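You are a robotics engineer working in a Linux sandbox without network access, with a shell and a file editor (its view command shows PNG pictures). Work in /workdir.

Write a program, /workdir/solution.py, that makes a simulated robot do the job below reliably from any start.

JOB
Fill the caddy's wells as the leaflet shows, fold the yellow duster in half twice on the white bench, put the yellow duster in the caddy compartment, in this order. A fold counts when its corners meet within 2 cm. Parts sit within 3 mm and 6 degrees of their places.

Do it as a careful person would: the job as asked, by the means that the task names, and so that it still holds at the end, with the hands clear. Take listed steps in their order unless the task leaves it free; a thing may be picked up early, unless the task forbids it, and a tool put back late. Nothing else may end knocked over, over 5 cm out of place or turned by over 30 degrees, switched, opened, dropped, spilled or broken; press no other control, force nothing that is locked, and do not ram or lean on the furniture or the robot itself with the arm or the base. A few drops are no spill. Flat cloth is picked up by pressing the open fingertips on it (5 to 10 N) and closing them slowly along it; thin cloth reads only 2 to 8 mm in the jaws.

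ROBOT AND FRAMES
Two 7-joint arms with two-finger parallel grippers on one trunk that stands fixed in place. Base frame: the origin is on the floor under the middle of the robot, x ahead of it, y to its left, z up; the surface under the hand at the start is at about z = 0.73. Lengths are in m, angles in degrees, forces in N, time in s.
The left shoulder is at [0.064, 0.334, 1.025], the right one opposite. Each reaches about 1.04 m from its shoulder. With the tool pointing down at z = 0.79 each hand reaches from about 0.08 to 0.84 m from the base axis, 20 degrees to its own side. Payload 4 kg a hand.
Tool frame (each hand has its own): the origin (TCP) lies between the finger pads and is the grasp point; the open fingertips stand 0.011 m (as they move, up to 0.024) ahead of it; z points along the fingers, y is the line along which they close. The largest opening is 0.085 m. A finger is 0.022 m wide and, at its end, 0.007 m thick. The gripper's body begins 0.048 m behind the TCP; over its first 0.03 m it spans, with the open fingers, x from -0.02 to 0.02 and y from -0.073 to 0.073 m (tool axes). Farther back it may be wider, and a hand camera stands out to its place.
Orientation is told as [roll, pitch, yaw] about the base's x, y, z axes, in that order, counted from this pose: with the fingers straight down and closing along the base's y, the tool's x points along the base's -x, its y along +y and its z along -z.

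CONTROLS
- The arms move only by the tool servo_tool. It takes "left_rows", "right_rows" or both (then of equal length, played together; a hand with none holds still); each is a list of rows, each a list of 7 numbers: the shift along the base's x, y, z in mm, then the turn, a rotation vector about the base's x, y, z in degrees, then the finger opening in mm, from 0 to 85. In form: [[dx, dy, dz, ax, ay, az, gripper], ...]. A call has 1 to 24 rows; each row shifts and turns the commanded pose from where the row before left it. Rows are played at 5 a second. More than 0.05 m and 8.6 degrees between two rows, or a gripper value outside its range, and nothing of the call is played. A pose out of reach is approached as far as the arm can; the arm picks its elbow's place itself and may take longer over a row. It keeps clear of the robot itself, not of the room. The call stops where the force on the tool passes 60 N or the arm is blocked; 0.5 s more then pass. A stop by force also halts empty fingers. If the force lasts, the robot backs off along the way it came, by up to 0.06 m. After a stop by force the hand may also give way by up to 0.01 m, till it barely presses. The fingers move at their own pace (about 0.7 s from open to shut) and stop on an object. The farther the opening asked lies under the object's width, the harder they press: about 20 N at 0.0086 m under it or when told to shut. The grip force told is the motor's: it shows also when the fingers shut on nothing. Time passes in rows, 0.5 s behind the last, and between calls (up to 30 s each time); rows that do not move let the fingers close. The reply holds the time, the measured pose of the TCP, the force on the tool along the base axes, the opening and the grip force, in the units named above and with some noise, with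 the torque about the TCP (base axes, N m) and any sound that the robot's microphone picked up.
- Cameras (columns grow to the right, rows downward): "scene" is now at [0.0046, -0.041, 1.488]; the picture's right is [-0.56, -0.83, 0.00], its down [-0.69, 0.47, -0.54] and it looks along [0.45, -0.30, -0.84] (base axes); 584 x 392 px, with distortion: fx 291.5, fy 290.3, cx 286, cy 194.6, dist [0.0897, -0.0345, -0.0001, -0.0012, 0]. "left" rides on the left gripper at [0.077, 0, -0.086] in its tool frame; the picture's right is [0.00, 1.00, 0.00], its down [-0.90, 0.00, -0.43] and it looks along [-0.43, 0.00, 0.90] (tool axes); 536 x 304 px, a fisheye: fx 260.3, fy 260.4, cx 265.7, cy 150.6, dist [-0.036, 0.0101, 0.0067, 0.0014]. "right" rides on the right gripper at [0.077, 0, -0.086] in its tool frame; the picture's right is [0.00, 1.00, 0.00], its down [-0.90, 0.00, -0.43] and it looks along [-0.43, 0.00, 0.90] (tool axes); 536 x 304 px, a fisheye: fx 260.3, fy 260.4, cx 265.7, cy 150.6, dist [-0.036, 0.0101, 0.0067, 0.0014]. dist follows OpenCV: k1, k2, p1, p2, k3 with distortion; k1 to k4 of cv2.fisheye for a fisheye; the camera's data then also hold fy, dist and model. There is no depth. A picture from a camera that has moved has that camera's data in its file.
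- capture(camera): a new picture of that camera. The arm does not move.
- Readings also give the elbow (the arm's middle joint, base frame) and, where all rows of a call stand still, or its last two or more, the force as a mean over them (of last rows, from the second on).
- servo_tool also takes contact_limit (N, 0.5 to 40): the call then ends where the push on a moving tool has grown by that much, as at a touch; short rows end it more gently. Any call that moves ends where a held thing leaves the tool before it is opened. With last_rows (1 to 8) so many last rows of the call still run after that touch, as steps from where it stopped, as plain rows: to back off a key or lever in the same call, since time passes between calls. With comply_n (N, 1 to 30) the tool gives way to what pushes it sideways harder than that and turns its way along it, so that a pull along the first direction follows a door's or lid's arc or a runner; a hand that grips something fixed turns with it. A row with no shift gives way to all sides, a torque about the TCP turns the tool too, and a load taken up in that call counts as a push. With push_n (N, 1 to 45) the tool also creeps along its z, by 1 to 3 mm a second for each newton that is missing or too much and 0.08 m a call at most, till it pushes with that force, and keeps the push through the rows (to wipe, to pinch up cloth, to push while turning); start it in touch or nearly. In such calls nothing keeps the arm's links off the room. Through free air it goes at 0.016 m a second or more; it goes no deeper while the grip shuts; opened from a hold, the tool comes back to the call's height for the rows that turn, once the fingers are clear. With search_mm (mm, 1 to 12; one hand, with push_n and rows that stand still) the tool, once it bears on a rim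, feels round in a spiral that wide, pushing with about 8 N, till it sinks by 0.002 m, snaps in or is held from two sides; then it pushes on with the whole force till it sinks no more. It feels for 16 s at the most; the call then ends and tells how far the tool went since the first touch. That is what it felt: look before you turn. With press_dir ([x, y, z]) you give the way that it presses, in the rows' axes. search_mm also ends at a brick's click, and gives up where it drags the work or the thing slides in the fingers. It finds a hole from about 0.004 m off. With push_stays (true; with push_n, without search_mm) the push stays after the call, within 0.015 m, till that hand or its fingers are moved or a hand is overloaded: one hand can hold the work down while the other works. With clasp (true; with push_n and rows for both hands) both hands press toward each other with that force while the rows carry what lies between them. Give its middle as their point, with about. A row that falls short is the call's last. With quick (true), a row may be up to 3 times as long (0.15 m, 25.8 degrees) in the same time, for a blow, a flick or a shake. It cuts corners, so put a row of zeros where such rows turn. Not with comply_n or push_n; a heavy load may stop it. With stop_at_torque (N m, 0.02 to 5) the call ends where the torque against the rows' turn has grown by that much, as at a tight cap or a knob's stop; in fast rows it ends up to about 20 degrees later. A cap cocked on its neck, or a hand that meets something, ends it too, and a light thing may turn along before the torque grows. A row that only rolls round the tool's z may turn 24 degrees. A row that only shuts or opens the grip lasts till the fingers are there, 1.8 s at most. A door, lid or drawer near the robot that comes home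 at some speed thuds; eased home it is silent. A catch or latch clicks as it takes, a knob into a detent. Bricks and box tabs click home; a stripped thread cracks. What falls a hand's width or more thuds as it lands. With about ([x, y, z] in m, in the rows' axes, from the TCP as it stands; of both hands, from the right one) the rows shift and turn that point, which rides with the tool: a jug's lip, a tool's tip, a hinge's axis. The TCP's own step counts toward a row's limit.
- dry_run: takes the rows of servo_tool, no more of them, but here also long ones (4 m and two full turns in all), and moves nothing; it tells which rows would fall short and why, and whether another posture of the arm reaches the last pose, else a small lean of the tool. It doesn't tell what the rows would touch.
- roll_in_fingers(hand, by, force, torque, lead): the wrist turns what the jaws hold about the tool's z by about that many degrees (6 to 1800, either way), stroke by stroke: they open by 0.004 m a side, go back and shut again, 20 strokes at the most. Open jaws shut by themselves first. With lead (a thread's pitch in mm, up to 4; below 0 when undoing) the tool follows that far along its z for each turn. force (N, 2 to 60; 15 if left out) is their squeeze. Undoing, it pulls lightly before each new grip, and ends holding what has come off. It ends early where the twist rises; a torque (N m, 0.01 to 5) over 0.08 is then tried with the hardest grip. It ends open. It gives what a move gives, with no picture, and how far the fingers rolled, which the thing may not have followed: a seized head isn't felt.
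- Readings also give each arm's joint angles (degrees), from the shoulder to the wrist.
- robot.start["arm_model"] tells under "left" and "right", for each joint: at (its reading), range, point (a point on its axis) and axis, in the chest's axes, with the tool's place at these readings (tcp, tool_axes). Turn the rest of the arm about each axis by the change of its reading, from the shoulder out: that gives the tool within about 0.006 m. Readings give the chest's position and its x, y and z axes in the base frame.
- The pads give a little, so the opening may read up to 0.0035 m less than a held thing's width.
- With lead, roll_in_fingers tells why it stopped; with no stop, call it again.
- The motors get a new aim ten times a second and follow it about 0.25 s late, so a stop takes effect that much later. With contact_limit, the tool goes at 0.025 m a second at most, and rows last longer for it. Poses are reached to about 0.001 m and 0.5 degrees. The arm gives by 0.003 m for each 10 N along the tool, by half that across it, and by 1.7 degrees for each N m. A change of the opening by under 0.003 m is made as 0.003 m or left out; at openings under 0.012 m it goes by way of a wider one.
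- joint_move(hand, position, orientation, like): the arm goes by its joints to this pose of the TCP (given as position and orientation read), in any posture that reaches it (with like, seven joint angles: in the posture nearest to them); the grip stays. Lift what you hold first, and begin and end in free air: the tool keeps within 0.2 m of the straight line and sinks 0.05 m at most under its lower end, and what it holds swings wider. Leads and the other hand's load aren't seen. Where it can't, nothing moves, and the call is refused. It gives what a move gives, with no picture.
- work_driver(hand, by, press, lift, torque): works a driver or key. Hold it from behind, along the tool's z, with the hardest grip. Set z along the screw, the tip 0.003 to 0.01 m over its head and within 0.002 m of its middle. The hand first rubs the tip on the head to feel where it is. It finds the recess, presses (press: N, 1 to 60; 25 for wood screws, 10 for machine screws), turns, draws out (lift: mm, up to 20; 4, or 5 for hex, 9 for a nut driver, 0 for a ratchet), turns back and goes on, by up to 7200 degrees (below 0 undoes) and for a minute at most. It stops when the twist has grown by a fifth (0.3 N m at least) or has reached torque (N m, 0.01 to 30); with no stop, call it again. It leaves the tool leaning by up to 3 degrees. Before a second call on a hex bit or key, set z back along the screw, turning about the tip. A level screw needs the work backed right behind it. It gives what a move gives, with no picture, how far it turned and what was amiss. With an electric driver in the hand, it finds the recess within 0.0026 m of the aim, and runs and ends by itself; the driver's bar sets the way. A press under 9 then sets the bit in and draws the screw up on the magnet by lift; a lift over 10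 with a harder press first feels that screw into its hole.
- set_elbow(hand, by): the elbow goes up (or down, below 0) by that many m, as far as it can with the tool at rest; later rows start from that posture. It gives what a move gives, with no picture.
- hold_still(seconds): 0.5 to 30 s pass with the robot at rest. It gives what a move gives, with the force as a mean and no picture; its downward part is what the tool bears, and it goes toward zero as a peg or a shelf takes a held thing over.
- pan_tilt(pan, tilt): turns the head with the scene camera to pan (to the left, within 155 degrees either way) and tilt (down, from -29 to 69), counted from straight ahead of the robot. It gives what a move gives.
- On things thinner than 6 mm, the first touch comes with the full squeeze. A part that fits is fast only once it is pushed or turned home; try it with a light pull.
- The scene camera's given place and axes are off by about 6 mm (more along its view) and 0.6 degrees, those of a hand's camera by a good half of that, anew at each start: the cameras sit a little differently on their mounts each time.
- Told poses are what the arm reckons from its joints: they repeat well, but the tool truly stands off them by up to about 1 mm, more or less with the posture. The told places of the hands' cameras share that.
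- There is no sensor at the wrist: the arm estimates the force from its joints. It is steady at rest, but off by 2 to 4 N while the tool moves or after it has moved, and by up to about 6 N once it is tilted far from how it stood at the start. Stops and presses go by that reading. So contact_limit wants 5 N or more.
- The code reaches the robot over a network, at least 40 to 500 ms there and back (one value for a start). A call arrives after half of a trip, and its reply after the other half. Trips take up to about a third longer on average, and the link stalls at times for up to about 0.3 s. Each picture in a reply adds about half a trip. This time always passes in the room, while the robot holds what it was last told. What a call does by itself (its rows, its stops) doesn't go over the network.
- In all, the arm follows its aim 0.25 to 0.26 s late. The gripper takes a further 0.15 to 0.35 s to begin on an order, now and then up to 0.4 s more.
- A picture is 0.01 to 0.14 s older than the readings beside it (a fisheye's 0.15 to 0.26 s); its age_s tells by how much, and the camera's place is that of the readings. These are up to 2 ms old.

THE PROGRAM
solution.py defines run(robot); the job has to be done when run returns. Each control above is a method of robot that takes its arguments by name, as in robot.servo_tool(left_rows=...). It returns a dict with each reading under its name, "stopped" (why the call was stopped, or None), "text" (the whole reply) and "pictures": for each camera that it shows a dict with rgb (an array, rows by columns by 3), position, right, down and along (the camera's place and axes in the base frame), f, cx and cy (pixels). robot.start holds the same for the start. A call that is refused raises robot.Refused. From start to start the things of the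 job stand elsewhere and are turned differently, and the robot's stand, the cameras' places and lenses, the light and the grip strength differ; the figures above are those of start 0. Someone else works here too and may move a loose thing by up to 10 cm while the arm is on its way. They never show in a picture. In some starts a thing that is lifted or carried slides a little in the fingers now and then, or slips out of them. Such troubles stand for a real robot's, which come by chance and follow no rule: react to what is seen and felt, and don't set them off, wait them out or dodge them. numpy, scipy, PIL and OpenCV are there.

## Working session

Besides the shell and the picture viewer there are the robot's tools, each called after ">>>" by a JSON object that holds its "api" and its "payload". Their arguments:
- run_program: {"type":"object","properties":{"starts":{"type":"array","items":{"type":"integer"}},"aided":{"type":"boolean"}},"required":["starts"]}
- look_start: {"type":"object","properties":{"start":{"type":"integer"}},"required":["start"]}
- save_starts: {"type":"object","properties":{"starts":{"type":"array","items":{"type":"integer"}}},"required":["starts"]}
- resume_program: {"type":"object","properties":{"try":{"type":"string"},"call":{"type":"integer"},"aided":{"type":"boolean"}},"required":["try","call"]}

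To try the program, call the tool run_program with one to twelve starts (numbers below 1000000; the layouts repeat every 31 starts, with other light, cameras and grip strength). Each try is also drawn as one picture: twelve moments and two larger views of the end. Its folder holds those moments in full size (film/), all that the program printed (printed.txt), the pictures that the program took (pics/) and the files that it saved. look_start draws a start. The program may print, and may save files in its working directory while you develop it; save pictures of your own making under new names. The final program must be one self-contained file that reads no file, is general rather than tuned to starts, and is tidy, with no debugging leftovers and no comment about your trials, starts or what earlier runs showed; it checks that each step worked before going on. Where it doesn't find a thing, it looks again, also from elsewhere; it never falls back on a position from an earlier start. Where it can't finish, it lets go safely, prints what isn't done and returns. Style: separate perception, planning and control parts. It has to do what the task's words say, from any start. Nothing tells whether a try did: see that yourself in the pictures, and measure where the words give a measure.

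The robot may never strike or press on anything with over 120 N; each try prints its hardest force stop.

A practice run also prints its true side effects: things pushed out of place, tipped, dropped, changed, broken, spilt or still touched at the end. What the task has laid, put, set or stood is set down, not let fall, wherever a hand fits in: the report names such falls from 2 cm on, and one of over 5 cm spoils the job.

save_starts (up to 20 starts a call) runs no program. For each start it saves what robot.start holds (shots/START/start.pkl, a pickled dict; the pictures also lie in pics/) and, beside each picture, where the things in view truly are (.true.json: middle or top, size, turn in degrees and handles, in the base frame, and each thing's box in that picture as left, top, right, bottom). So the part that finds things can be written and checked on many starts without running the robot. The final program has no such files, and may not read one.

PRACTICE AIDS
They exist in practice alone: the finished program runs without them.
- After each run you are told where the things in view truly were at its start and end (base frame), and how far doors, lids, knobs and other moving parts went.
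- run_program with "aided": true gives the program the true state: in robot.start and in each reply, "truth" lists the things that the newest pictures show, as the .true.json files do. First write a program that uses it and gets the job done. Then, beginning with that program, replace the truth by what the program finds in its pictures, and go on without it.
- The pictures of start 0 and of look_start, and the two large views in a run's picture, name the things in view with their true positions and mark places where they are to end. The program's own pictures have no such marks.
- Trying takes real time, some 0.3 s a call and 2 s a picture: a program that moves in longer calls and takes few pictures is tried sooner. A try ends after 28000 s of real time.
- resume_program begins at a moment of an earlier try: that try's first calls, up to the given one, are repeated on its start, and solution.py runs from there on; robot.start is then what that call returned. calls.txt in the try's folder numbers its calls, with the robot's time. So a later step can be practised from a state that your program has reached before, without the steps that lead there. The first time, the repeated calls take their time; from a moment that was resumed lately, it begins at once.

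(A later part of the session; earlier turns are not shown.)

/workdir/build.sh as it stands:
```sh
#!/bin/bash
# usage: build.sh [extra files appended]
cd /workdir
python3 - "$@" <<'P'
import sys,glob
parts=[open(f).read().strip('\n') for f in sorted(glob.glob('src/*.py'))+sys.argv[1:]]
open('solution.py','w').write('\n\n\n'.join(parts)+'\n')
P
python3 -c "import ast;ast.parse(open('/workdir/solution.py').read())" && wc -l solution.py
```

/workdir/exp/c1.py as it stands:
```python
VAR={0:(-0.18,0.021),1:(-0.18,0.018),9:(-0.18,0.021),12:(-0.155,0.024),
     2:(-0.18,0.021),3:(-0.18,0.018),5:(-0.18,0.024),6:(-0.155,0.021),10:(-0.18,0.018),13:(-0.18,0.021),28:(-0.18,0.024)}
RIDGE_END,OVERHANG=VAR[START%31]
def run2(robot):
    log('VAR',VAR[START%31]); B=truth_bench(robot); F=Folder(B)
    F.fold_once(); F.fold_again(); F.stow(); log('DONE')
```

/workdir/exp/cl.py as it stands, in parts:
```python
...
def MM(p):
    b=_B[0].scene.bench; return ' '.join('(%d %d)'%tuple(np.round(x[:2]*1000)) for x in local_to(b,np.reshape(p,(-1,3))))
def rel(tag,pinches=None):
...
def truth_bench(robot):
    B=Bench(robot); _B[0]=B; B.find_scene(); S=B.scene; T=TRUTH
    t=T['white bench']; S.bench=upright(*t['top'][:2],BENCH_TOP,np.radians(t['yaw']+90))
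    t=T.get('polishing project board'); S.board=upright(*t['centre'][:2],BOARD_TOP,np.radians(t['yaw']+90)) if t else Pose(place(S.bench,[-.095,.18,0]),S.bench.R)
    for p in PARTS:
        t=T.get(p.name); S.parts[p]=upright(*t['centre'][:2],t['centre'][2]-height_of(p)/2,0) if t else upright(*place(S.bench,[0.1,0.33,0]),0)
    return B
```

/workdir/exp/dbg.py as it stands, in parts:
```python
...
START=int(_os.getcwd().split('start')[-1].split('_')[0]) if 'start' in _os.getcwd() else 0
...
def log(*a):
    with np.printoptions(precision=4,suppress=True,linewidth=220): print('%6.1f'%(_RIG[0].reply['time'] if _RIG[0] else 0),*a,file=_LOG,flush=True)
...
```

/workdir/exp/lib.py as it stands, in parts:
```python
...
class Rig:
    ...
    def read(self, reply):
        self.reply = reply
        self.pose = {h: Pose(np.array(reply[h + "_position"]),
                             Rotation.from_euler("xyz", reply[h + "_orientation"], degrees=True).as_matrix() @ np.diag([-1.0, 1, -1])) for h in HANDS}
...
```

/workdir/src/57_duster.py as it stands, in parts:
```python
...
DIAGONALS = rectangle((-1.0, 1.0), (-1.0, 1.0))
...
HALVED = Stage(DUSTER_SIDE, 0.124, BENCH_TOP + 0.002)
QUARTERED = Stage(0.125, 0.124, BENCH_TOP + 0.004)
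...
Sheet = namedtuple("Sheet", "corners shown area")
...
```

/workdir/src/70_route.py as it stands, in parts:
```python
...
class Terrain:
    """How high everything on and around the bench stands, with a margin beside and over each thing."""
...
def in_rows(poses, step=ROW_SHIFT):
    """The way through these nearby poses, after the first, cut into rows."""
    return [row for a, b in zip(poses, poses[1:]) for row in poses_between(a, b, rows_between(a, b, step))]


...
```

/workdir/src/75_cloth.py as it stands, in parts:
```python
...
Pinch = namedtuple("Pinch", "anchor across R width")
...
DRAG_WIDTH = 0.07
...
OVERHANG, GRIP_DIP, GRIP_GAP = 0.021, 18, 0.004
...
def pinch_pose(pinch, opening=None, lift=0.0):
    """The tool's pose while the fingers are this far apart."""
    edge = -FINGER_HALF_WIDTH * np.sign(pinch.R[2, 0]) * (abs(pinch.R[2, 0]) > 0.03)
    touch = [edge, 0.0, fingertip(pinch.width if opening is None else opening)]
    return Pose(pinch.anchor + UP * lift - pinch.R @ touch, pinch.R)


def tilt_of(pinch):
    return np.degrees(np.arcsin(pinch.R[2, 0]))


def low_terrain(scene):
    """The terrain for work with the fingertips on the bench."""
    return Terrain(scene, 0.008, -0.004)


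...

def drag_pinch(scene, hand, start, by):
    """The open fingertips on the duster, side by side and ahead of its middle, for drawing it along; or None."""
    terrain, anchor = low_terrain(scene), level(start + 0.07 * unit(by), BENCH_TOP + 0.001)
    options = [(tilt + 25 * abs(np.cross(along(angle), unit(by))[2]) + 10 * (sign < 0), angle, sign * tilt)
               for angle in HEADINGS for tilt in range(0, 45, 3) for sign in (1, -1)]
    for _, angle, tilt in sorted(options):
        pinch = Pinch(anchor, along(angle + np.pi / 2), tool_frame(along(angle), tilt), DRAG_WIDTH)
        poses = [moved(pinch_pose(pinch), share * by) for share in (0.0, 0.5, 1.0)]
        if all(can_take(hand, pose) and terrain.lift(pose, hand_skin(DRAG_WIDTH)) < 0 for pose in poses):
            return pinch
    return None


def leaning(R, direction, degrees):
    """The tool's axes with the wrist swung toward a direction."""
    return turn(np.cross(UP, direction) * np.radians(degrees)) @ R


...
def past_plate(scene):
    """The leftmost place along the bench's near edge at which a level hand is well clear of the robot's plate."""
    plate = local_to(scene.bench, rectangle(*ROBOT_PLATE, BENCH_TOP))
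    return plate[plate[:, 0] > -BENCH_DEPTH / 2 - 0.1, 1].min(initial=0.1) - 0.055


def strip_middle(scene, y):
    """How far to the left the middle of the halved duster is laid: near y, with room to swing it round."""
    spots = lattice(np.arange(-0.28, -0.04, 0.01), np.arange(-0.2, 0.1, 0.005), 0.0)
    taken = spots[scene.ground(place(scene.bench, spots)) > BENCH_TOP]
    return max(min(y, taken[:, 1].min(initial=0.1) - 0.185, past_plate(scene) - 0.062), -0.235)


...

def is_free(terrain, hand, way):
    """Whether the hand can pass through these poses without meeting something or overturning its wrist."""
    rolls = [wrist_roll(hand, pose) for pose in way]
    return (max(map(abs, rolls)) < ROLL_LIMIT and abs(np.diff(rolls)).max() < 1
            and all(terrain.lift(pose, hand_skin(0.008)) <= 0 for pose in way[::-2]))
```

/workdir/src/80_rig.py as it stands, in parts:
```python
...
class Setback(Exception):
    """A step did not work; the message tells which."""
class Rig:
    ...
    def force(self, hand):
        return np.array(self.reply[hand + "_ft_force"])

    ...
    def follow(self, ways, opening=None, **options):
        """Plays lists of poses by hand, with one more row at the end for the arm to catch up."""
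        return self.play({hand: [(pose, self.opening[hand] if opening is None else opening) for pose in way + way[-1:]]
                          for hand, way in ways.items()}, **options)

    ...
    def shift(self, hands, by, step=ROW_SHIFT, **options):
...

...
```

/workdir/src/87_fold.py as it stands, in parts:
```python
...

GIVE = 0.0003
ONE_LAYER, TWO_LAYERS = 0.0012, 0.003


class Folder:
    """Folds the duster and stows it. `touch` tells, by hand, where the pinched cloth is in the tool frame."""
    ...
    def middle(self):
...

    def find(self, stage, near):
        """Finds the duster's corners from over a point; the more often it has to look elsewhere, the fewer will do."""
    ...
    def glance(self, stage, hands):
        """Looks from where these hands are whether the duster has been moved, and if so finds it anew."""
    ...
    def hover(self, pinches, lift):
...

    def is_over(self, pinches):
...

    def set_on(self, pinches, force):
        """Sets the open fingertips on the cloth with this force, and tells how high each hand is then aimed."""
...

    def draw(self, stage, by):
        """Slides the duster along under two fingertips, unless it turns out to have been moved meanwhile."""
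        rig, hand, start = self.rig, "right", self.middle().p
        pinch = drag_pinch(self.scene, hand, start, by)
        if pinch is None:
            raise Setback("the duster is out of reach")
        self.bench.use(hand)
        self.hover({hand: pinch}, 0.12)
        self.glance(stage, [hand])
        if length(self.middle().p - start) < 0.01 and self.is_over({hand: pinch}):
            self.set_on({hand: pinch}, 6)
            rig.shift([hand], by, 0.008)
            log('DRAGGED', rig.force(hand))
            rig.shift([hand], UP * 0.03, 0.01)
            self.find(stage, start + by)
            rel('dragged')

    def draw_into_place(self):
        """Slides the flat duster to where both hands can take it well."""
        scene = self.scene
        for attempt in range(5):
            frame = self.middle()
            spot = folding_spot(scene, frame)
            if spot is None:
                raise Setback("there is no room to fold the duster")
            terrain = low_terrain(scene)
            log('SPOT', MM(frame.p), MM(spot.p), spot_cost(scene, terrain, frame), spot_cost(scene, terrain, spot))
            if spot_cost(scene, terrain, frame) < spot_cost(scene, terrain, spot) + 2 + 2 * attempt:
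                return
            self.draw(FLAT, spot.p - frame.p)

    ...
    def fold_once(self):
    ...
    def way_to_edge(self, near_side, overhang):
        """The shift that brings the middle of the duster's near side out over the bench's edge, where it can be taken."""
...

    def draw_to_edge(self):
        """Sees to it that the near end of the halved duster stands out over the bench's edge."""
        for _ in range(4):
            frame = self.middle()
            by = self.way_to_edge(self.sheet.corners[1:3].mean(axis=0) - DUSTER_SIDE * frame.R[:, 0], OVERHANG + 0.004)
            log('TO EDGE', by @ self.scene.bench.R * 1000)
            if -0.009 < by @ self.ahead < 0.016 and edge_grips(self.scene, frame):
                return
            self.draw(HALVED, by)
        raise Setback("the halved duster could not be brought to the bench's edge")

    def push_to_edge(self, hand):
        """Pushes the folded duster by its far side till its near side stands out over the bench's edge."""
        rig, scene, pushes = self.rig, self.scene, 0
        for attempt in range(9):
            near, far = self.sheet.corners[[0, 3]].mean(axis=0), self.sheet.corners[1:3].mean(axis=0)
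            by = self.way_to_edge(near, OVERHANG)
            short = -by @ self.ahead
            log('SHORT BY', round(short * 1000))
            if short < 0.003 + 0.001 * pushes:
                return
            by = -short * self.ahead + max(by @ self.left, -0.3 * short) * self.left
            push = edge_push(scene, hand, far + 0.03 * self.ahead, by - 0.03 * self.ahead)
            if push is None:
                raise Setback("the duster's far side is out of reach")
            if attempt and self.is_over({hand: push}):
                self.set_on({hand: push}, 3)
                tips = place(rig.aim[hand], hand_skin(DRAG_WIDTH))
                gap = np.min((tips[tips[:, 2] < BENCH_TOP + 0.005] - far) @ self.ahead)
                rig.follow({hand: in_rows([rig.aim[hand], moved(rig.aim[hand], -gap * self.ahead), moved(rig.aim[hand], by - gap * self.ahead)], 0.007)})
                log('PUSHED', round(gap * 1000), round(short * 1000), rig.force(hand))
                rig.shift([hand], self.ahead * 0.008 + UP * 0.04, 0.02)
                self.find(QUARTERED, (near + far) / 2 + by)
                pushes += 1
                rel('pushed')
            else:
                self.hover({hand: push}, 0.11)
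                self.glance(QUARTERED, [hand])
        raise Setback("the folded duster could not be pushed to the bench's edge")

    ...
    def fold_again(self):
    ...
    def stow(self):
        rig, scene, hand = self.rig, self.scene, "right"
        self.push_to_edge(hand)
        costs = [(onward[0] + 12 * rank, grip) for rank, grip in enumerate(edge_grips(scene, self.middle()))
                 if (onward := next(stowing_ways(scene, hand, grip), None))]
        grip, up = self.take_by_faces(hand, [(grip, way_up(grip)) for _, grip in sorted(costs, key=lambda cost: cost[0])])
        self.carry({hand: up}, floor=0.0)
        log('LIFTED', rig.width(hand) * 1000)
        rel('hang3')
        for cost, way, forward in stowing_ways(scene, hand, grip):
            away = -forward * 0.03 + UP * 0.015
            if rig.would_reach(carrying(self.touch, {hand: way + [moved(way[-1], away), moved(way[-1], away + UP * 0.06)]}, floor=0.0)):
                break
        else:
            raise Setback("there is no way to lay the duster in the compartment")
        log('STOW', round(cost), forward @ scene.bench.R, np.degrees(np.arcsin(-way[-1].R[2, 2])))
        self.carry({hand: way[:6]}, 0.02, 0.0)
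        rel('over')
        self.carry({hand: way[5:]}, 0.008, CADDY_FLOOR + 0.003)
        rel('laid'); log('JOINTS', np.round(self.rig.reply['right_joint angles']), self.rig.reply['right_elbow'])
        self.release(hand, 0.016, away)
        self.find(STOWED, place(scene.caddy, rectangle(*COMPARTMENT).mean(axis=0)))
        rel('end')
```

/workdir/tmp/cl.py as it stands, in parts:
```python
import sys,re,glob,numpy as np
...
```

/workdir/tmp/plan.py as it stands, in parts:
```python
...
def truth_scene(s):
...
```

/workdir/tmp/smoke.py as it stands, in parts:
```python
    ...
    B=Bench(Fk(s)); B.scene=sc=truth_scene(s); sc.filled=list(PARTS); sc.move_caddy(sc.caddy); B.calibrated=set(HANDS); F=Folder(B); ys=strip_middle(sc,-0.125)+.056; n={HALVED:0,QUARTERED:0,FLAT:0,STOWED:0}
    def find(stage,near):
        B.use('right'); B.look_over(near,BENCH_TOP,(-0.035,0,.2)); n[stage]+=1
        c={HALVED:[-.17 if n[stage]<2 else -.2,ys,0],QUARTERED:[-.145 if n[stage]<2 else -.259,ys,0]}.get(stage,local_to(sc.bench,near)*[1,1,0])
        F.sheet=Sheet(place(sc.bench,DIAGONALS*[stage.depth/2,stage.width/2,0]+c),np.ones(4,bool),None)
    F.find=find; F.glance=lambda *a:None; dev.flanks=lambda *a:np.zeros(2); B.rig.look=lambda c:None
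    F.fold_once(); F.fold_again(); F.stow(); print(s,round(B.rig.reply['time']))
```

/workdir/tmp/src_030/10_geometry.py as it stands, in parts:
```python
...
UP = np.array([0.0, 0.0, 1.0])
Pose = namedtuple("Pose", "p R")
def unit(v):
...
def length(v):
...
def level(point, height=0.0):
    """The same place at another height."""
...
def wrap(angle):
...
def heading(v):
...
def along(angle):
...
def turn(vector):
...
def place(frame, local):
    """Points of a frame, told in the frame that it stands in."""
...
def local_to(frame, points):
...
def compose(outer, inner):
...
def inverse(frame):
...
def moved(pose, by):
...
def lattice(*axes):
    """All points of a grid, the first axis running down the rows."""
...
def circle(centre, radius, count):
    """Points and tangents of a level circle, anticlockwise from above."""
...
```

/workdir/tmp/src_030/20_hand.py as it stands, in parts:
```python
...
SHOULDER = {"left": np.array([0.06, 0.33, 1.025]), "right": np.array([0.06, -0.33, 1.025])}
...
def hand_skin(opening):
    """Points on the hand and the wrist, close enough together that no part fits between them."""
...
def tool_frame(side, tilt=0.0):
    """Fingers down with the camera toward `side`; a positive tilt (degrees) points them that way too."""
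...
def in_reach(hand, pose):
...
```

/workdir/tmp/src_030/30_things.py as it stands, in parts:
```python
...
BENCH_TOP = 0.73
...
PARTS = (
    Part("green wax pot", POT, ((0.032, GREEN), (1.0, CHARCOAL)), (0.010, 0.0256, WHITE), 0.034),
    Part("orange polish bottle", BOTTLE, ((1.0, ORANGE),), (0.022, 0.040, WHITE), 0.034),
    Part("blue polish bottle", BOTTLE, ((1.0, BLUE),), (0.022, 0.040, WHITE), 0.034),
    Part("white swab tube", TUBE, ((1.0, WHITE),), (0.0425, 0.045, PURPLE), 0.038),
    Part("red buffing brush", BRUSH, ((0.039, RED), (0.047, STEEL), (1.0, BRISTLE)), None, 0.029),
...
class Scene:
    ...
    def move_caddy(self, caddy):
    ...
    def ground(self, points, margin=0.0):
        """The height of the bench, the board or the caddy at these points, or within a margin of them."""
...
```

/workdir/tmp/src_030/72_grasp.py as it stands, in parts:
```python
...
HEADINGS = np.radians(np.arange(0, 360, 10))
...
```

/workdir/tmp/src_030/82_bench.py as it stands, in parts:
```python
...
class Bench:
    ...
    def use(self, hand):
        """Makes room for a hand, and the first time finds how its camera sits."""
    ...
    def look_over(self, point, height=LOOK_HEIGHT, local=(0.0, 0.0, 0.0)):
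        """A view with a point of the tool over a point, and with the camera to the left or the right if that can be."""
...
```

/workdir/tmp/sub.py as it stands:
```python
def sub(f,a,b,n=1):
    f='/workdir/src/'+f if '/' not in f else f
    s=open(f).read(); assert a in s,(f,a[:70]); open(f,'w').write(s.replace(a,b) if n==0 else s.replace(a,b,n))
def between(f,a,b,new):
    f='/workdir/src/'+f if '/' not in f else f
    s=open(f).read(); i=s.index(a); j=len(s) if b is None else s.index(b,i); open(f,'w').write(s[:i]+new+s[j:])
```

```bash
cd /workdir && cp -r src tmp/src_032 && grep -n "HEADINGS" src/*.py | head -3 && PYTHONPATH=tmp python3 - <<'P'
from sub import *
f='src/75_cloth.py'
between(f,'def drag_pinch(','def leaning(','''def sliding(pose, frames):
    """The tool's poses, from this one on, while the duster under its fingertips goes through these frames."""
    return [compose(frame, compose(inverse(frames[0]), pose)) for frame in frames]


def drag_pinch(terrain, hand, frames, lead, tilts=range(0, 45, 3)):
    """The open fingertips on the duster, side by side and `lead` ahead of its middle, to slide it through frames; or None."""
    start, way = frames[0], unit(frames[-1].p - frames[0].p)
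    anchor, angles = level(start.p + lead * way, BENCH_TOP + 0.001), heading(start.R[:, 0]) + HEADINGS
    options = [(tilt + 25 * abs(np.cross(along(angle), way)[2]) + 10 * (sign < 0), angle, sign * tilt)
               for angle in angles for tilt in tilts for sign in (1, -1)]
    for _, angle, tilt in sorted(options):
        pinch = Pinch(anchor, along(angle + np.pi / 2), tool_frame(along(angle), tilt), DRAG_WIDTH)
        poses = sliding(pinch_pose(pinch), frames)
        if all(in_reach(hand, pose) for pose in poses) and is_free(terrain, hand, poses, DRAG_WIDTH):
            return pinch
    return None


def half_turn(terrain, hand, frame, goal):
    """The fingertips on the folded duster's middle, and the frames that turn it round and take it on to a point; or None."""
    for side, by in itertools.product((1, -1), (-np.pi, np.pi)):
        pinch = Pinch(level(frame.p, BENCH_TOP + 0.001), frame.R[:, 1], tool_frame(side * frame.R[:, 0]), DRAG_WIDTH)
        by += wrap(heading(terrain.grid.frame.R[:, 0]) - heading(frame.R[:, 0]))
        frames = [Pose(frame.p, turn(UP * angle) @ frame.R) for angle in np.linspace(0, by, 13)]
        frames.append(Pose(goal, frames[-1].R))
        poses = sliding(pinch_pose(pinch), frames)
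        if all(in_reach(hand, pose) for pose in poses) and is_free(terrain, hand, poses, DRAG_WIDTH):
            return pinch, frames
    return None


def turning_spot(scene, hand, frame):
    """The nearest place at which the hand can turn the folded duster round, with some room to spare; or None."""
    terrain = Terrain(scene, 0.018, -0.004)
    points = place(scene.bench, lattice(np.arange(-0.225, -0.12, 0.01), np.arange(-0.235, -0.05, 0.01), 0.0).reshape(-1, 3))
    return next((point for point in points[np.argsort(length(points - frame.p))]
                 if scene.ground(circle(point, 0.1, 24)[0]).max() == BENCH_TOP
                 and half_turn(terrain, hand, Pose(point, frame.R), point + 0.008 * unit(level(point - SHOULDER[hand])))), None)


''')
sub(f,'''def is_free(terrain, hand, way):''','''def is_free(terrain, hand, way, opening=0.008):''')
sub(f,'''hand_skin(0.008)) <= 0 for pose in way[::-2]))''','''hand_skin(opening)) <= 0 for pose in way[::-2]))''')
f='src/87_fold.py'
between(f,'    def draw(self','    def draw_into_place','''    def slide(self, stage, pinch, frames):
        """Slides the duster through frames under two fingertips, unless it turns out to have been moved meanwhile."""
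        rig, hand = self.rig, "right"
        self.bench.use(hand)
        self.hover({hand: pinch}, 0.12)
        self.glance(stage, [hand])
        if length(self.middle().p - frames[0].p) > 0.01 or not self.is_over({hand: pinch}):
            return False
        self.set_on({hand: pinch}, SLIDE_N if stage is QUARTERED else 6)
        poses = sliding(rig.aim[hand], frames)
        if len(poses) > 5:
            rel('pressed')
            rig.follow({hand: in_rows(poses[:-1], 0.008)})
            rel('twisted'); log('F', rig.force(hand))
            poses = poses[-2:]
        rig.follow({hand: in_rows(poses, 0.008)})
        log('DRAGGED', rig.force(hand))
        rig.shift([hand], UP * 0.03, 0.01)
        self.find(stage, frames[-1].p)
        rel('dragged')
        return True

    def draw(self, stage, by):
        frames = [moved(self.middle(), share * by) for share in (0.0, 0.5, 1.0)]
        pinch = drag_pinch(low_terrain(self.scene), "right", frames, 0.02 if stage is QUARTERED else 0.07)
        if pinch is None:
            raise Setback("the duster is out of reach")
        self.slide(stage, pinch, frames)

''')
sub(f,'''            if -0.009 < by @ self.ahead < 0.016 and''','''            if -0.007 < by @ self.ahead < 0.005 and''')
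sub(f,'''    def push_to_edge(self''','''    def turn_round(self, hand):
        """Turns the folded duster round, so that its open ends come to the bench's edge."""
        scene = self.scene
        for _ in range(5):
            frame = self.middle()
            by = self.way_to_edge(frame.p - QUARTERED.depth / 2 * self.ahead, OVERHANG if WITH_DRAG else -0.03)
            plan = half_turn(low_terrain(scene), hand, frame, frame.p + by * WITH_DRAG)
            if plan is None:
                spot = turning_spot(scene, hand, frame)
                if spot is None:
                    break
                log('TURN SPOT', MM(frame.p), MM(spot))
                self.draw(QUARTERED, spot - frame.p)
            elif self.slide(QUARTERED, *plan):
                return
        raise Setback("the folded duster could not be turned round")

    def push_to_edge(self''')
sub(f,'''        self.push_to_edge(hand)
        costs''','''        self.turn_round(hand)
        self.push_to_edge(hand)
        costs''')
sub(f,'GIVE = 0.0003\n','GIVE = 0.0003\nSLIDE_N, WITH_DRAG = 6, 1\n')
P
cat > tmp/t12.py <<'P'
from plan import *
import time
for s in range(31):
    sc=truth_scene(s); sc.filled=list(PARTS); sc.move_caddy(sc.caddy); B=sc.bench; t0=time.time()
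    y=strip_middle(sc,-0.125)+0.012; fr=Pose(place(B,[-.137,y,0]),turn(UP*.05)@B.R); ter=low_terrain(sc)
    p=half_turn(ter,'right',fr,place(B,[-.26,y,0])); o=''
    if p is None:
        sp=turning_spot(sc,'right',fr); o='spot',None if sp is None else (local_to(B,sp)[:2]*1000).round()
        if sp is not None:
            d=drag_pinch(ter,'right',[fr,Pose(sp,fr.R)],.02); o+=(d and round(tilt_of(d)),)
    print(s,(local_to(B,SHOULDER['right'])[:2]*1000).round(),round(y*1000),round(past_plate(sc)*1000),p is not None,o,round(time.time()-t0,1))
P
./build.sh exp/dbg.py exp/cl.py exp/c1.py; cat tmp/plan.py | head -20; PYTHONPATH=tmp python3 tmp/t12.py
```

```text
src/72_grasp.py:8:HEADINGS = np.radians(np.arange(0, 360, 10))
src/72_grasp.py:36:        yield [compose(standing, Pose(middle, tool_frame(along(angle), tilt))) for angle in HEADINGS]
src/72_grasp.py:77:            for angle in HEADINGS:
2490 solution.py
from dev import *
import time
SC=pickle.load(open('tmp/sc23.pkl','rb'))
def truth_scene(s):
    T=tab.truth(s); B=tframe(T['white bench']); t=T.get('polishing kit leaflet'); L=moved(tframe(t,.73),-tframe(t).R[:,0]*.0945) if t else Pose(place(B,[.095,.03,0]),B.R)
    sc=Scene(B,tframe(T['wooden caddy'],CADDY_TOP),L); t=T.get('polishing project board'); sc.board=tframe(t) if t else Pose(place(B,[-.095,.18,0]),B.R)
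    for p in PARTS:
        t=T[p.name]; sc.parts[p]=Pose(*SC[s][4][p.name]) if t['tilt']>10 else upright(*t['centre'][:2],t['foot_top_z'][0],0)
    return sc
if __name__=='__main__':
  for s in (map(int,sys.argv[1:]) if sys.argv[1:] else range(31)):
    sc=truth_scene(s); rolls={h:0 for h in HANDS}; hc={h:0 for h in HANDS}; o=[]; t0=time.time()
    for k,p in enumerate(PARTS):
        for n in range(6):
            R=next_transfers(sc,p,rolls,hc)
            if not R: o.append('NONE'); break
            t=R[0]; hold=hold_of(t.pick,sc.parts[t.part]); o.append('%s%s%s %.1f t%d/%d'%(t.part.name[0],'C' if t.well is None else 'W',t.hand[0],t.cost,round(np.degrees(np.arcsin(t.pick.R[2,0]))),round(hold_tilt(hold))))
            hc={h:1.5*(h!=t.hand) for h in HANDS}; rolls[t.hand]=wrist_roll(t.hand,t.put); sc.parts[t.part]=compose(t.put,hold)
            if t.well is not None: break
        sc.filled.append(p); sc.parts[p]=sc.seat(k)Traceback (most recent call last):
  File "/workdir/tmp/t12.py", line 1, in <module>
    from plan import *
  File "/workdir/tmp/plan.py", line 1, in <module>
    from dev import *
  File "/workdir/tmp/dev.py", line 3, in <module>
    from mont import mont
  File "/workdir/tmp/mont.py", line 1, in <module>
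    import sys,cv2,numpy as np
ModuleNotFoundError: No module named 'cv2'
```

```bash
cd /workdir && echo $PYTHONPATH; python3 tmp/t12.py
```

```text
0 [-437.   47.] -193 -143 True  0.1
1 [-437.   47.] -203 -143 True  0.0
2 [-687.  151.] -118 45 True  0.0
3 [-788.  151.] -123 45 False ('spot', array([-155., -125.]), 0) 0.1
4 [-687.  151.] -113 45 True  0.0
5 [-688.  202.] -218 45 True  0.0
6 [-687.  151.] -118 45 True  0.0
7 [-688.  202.] -113 45 True  0.0
8 [-687.  151.] -158 45 True  0.0
9 [-437.   -3.] -223 -193 True  0.0
10 [-738.  151.] -143 45 True  0.0
11 [-688.  202.] -128 45 True  0.0
12 [-437.   47.] -193 -143 True  0.0
13 [-638.  252.] -133 45 True  0.0
14 [-638.  252.] -118 45 True  0.0
15 [-437.   -3.] -223 -193 True  0.0
16 [-738.  202.] -128 45 True  0.0
17 [-437.   47.] -193 -143 True  0.0
18 [-687.  151.] -118 45 True  0.0
19 [-688.  202.] -213 45 True  0.0
20 [-638.  252.] -113 45 True  0.0
21 [-687.  151.] -113 45 True  0.0
22 [-687.  151.] -138 45 True  0.0
23 [-687.  151.] -118 45 True  0.0
24 [-687.  151.] -118 45 True  0.0
25 [-437.   47.] -193 -143 True  0.0
26 [-738.  202.] -118 45 True  0.0
27 [-437.   -3.] -223 -193 True  0.0
28 [-738.  101.] -118 45 True  0.0
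29 [-687.  151.] -128 45 True  0.0
30 [-437.   -3.] -223 -193 True  0.0
```

```bash
cd /workdir && cat > exp/c1.py <<'P'
VAR={0:(-0.17,6,1),1:(-0.18,6,0),17:(-0.17,3,1),12:(-0.18,10,1),
     2:(-0.17,6,1),3:(-0.18,6,1),5:(-0.17,6,0),6:(-0.18,3,0),10:(-0.17,10,0),13:(-0.18,10,1),28:(-0.17,3,1),19:(-0.18,6,1)}
RIDGE_END,SLIDE_N,WITH_DRAG=VAR[START%31]
def run2(robot):
    log('VAR',VAR[START%31]); B=truth_bench(robot); F=Folder(B)
    F.fold_once(); F.fold_again(); F.stow(); log('DONE')
P
./build.sh exp/dbg.py exp/cl.py exp/c1.py; python3 - <<'P'
import re
s=open('tmp/smoke.py').read()
a=s.index("    def find(stage,near):"); b=s.index("    F.find=find")
s=s[:a]+'''    def find(stage,near):
        B.use('right'); B.look_over(near,BENCH_TOP,(-0.035,0,.2)); n[stage]+=1
        c={HALVED:[-.17,ys,0]}.get(stage) if n[stage]<2 else None
        c=local_to(sc.bench,near)*[1,1,0] if c is None else c
        F.sheet=Sheet(place(sc.bench,DIAGONALS*[stage.depth/2,stage.width/2,0]+c),np.ones(4,bool),None)
'''+s[b:]
open('tmp/smoke.py','w').write(s)
P
python3 tmp/smoke.py 0 3 19
```

```text
2490 solution.py
dragged flat pinched fold1 swung dragged low clamped laid2 fold2 dragged dragged dragged dragged dragged Traceback (most recent call last):
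  File "/workdir/tmp/smoke.py", line 17, in <module>
    F.fold_once(); F.fold_again(); F.stow(); print(s,round(B.rig.reply['time']))
                                   ~~~~~~^^
  File "/workdir/src/87_fold.py", line 309, in stow
    self.turn_round(hand)
    ~~~~~~~~~~~~~~~^^^^^^
  File "/workdir/src/87_fold.py", line 236, in turn_round
    raise Setback("the folded duster could not be turned round")
dev.Setback: the folded duster could not be turned round
```

```bash
cd /workdir && PYTHONPATH=tmp python3 - <<'P'
from sub import *
f='src/87_fold.py'
sub(f,'''frame, frame.p + by * WITH_DRAG)
''','''frame, frame.p + by * WITH_DRAG) or half_turn(low_terrain(scene), hand, frame, frame.p)
''')
P
./build.sh exp/dbg.py exp/cl.py exp/c1.py; python3 tmp/smoke.py 0 3 19 12
```

```text
2490 solution.py
dragged flat pinched fold1 swung dragged low clamped laid2 fold2 pressed twisted dragged pushed low clamped hang3 over laid end 0 217
dragged flat pinched fold1 swung dragged low clamped laid2 fold2 dragged pressed twisted dragged low clamped hang3 over laid end 3 213
dragged flat pinched fold1 swung dragged low clamped laid2 fold2 pressed twisted dragged low clamped hang3 over laid end 19 199
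dragged flat pinched fold1 swung dragged low clamped laid2 fold2 pressed twisted dragged pushed low clamped hang3 over laid end 12 217
```

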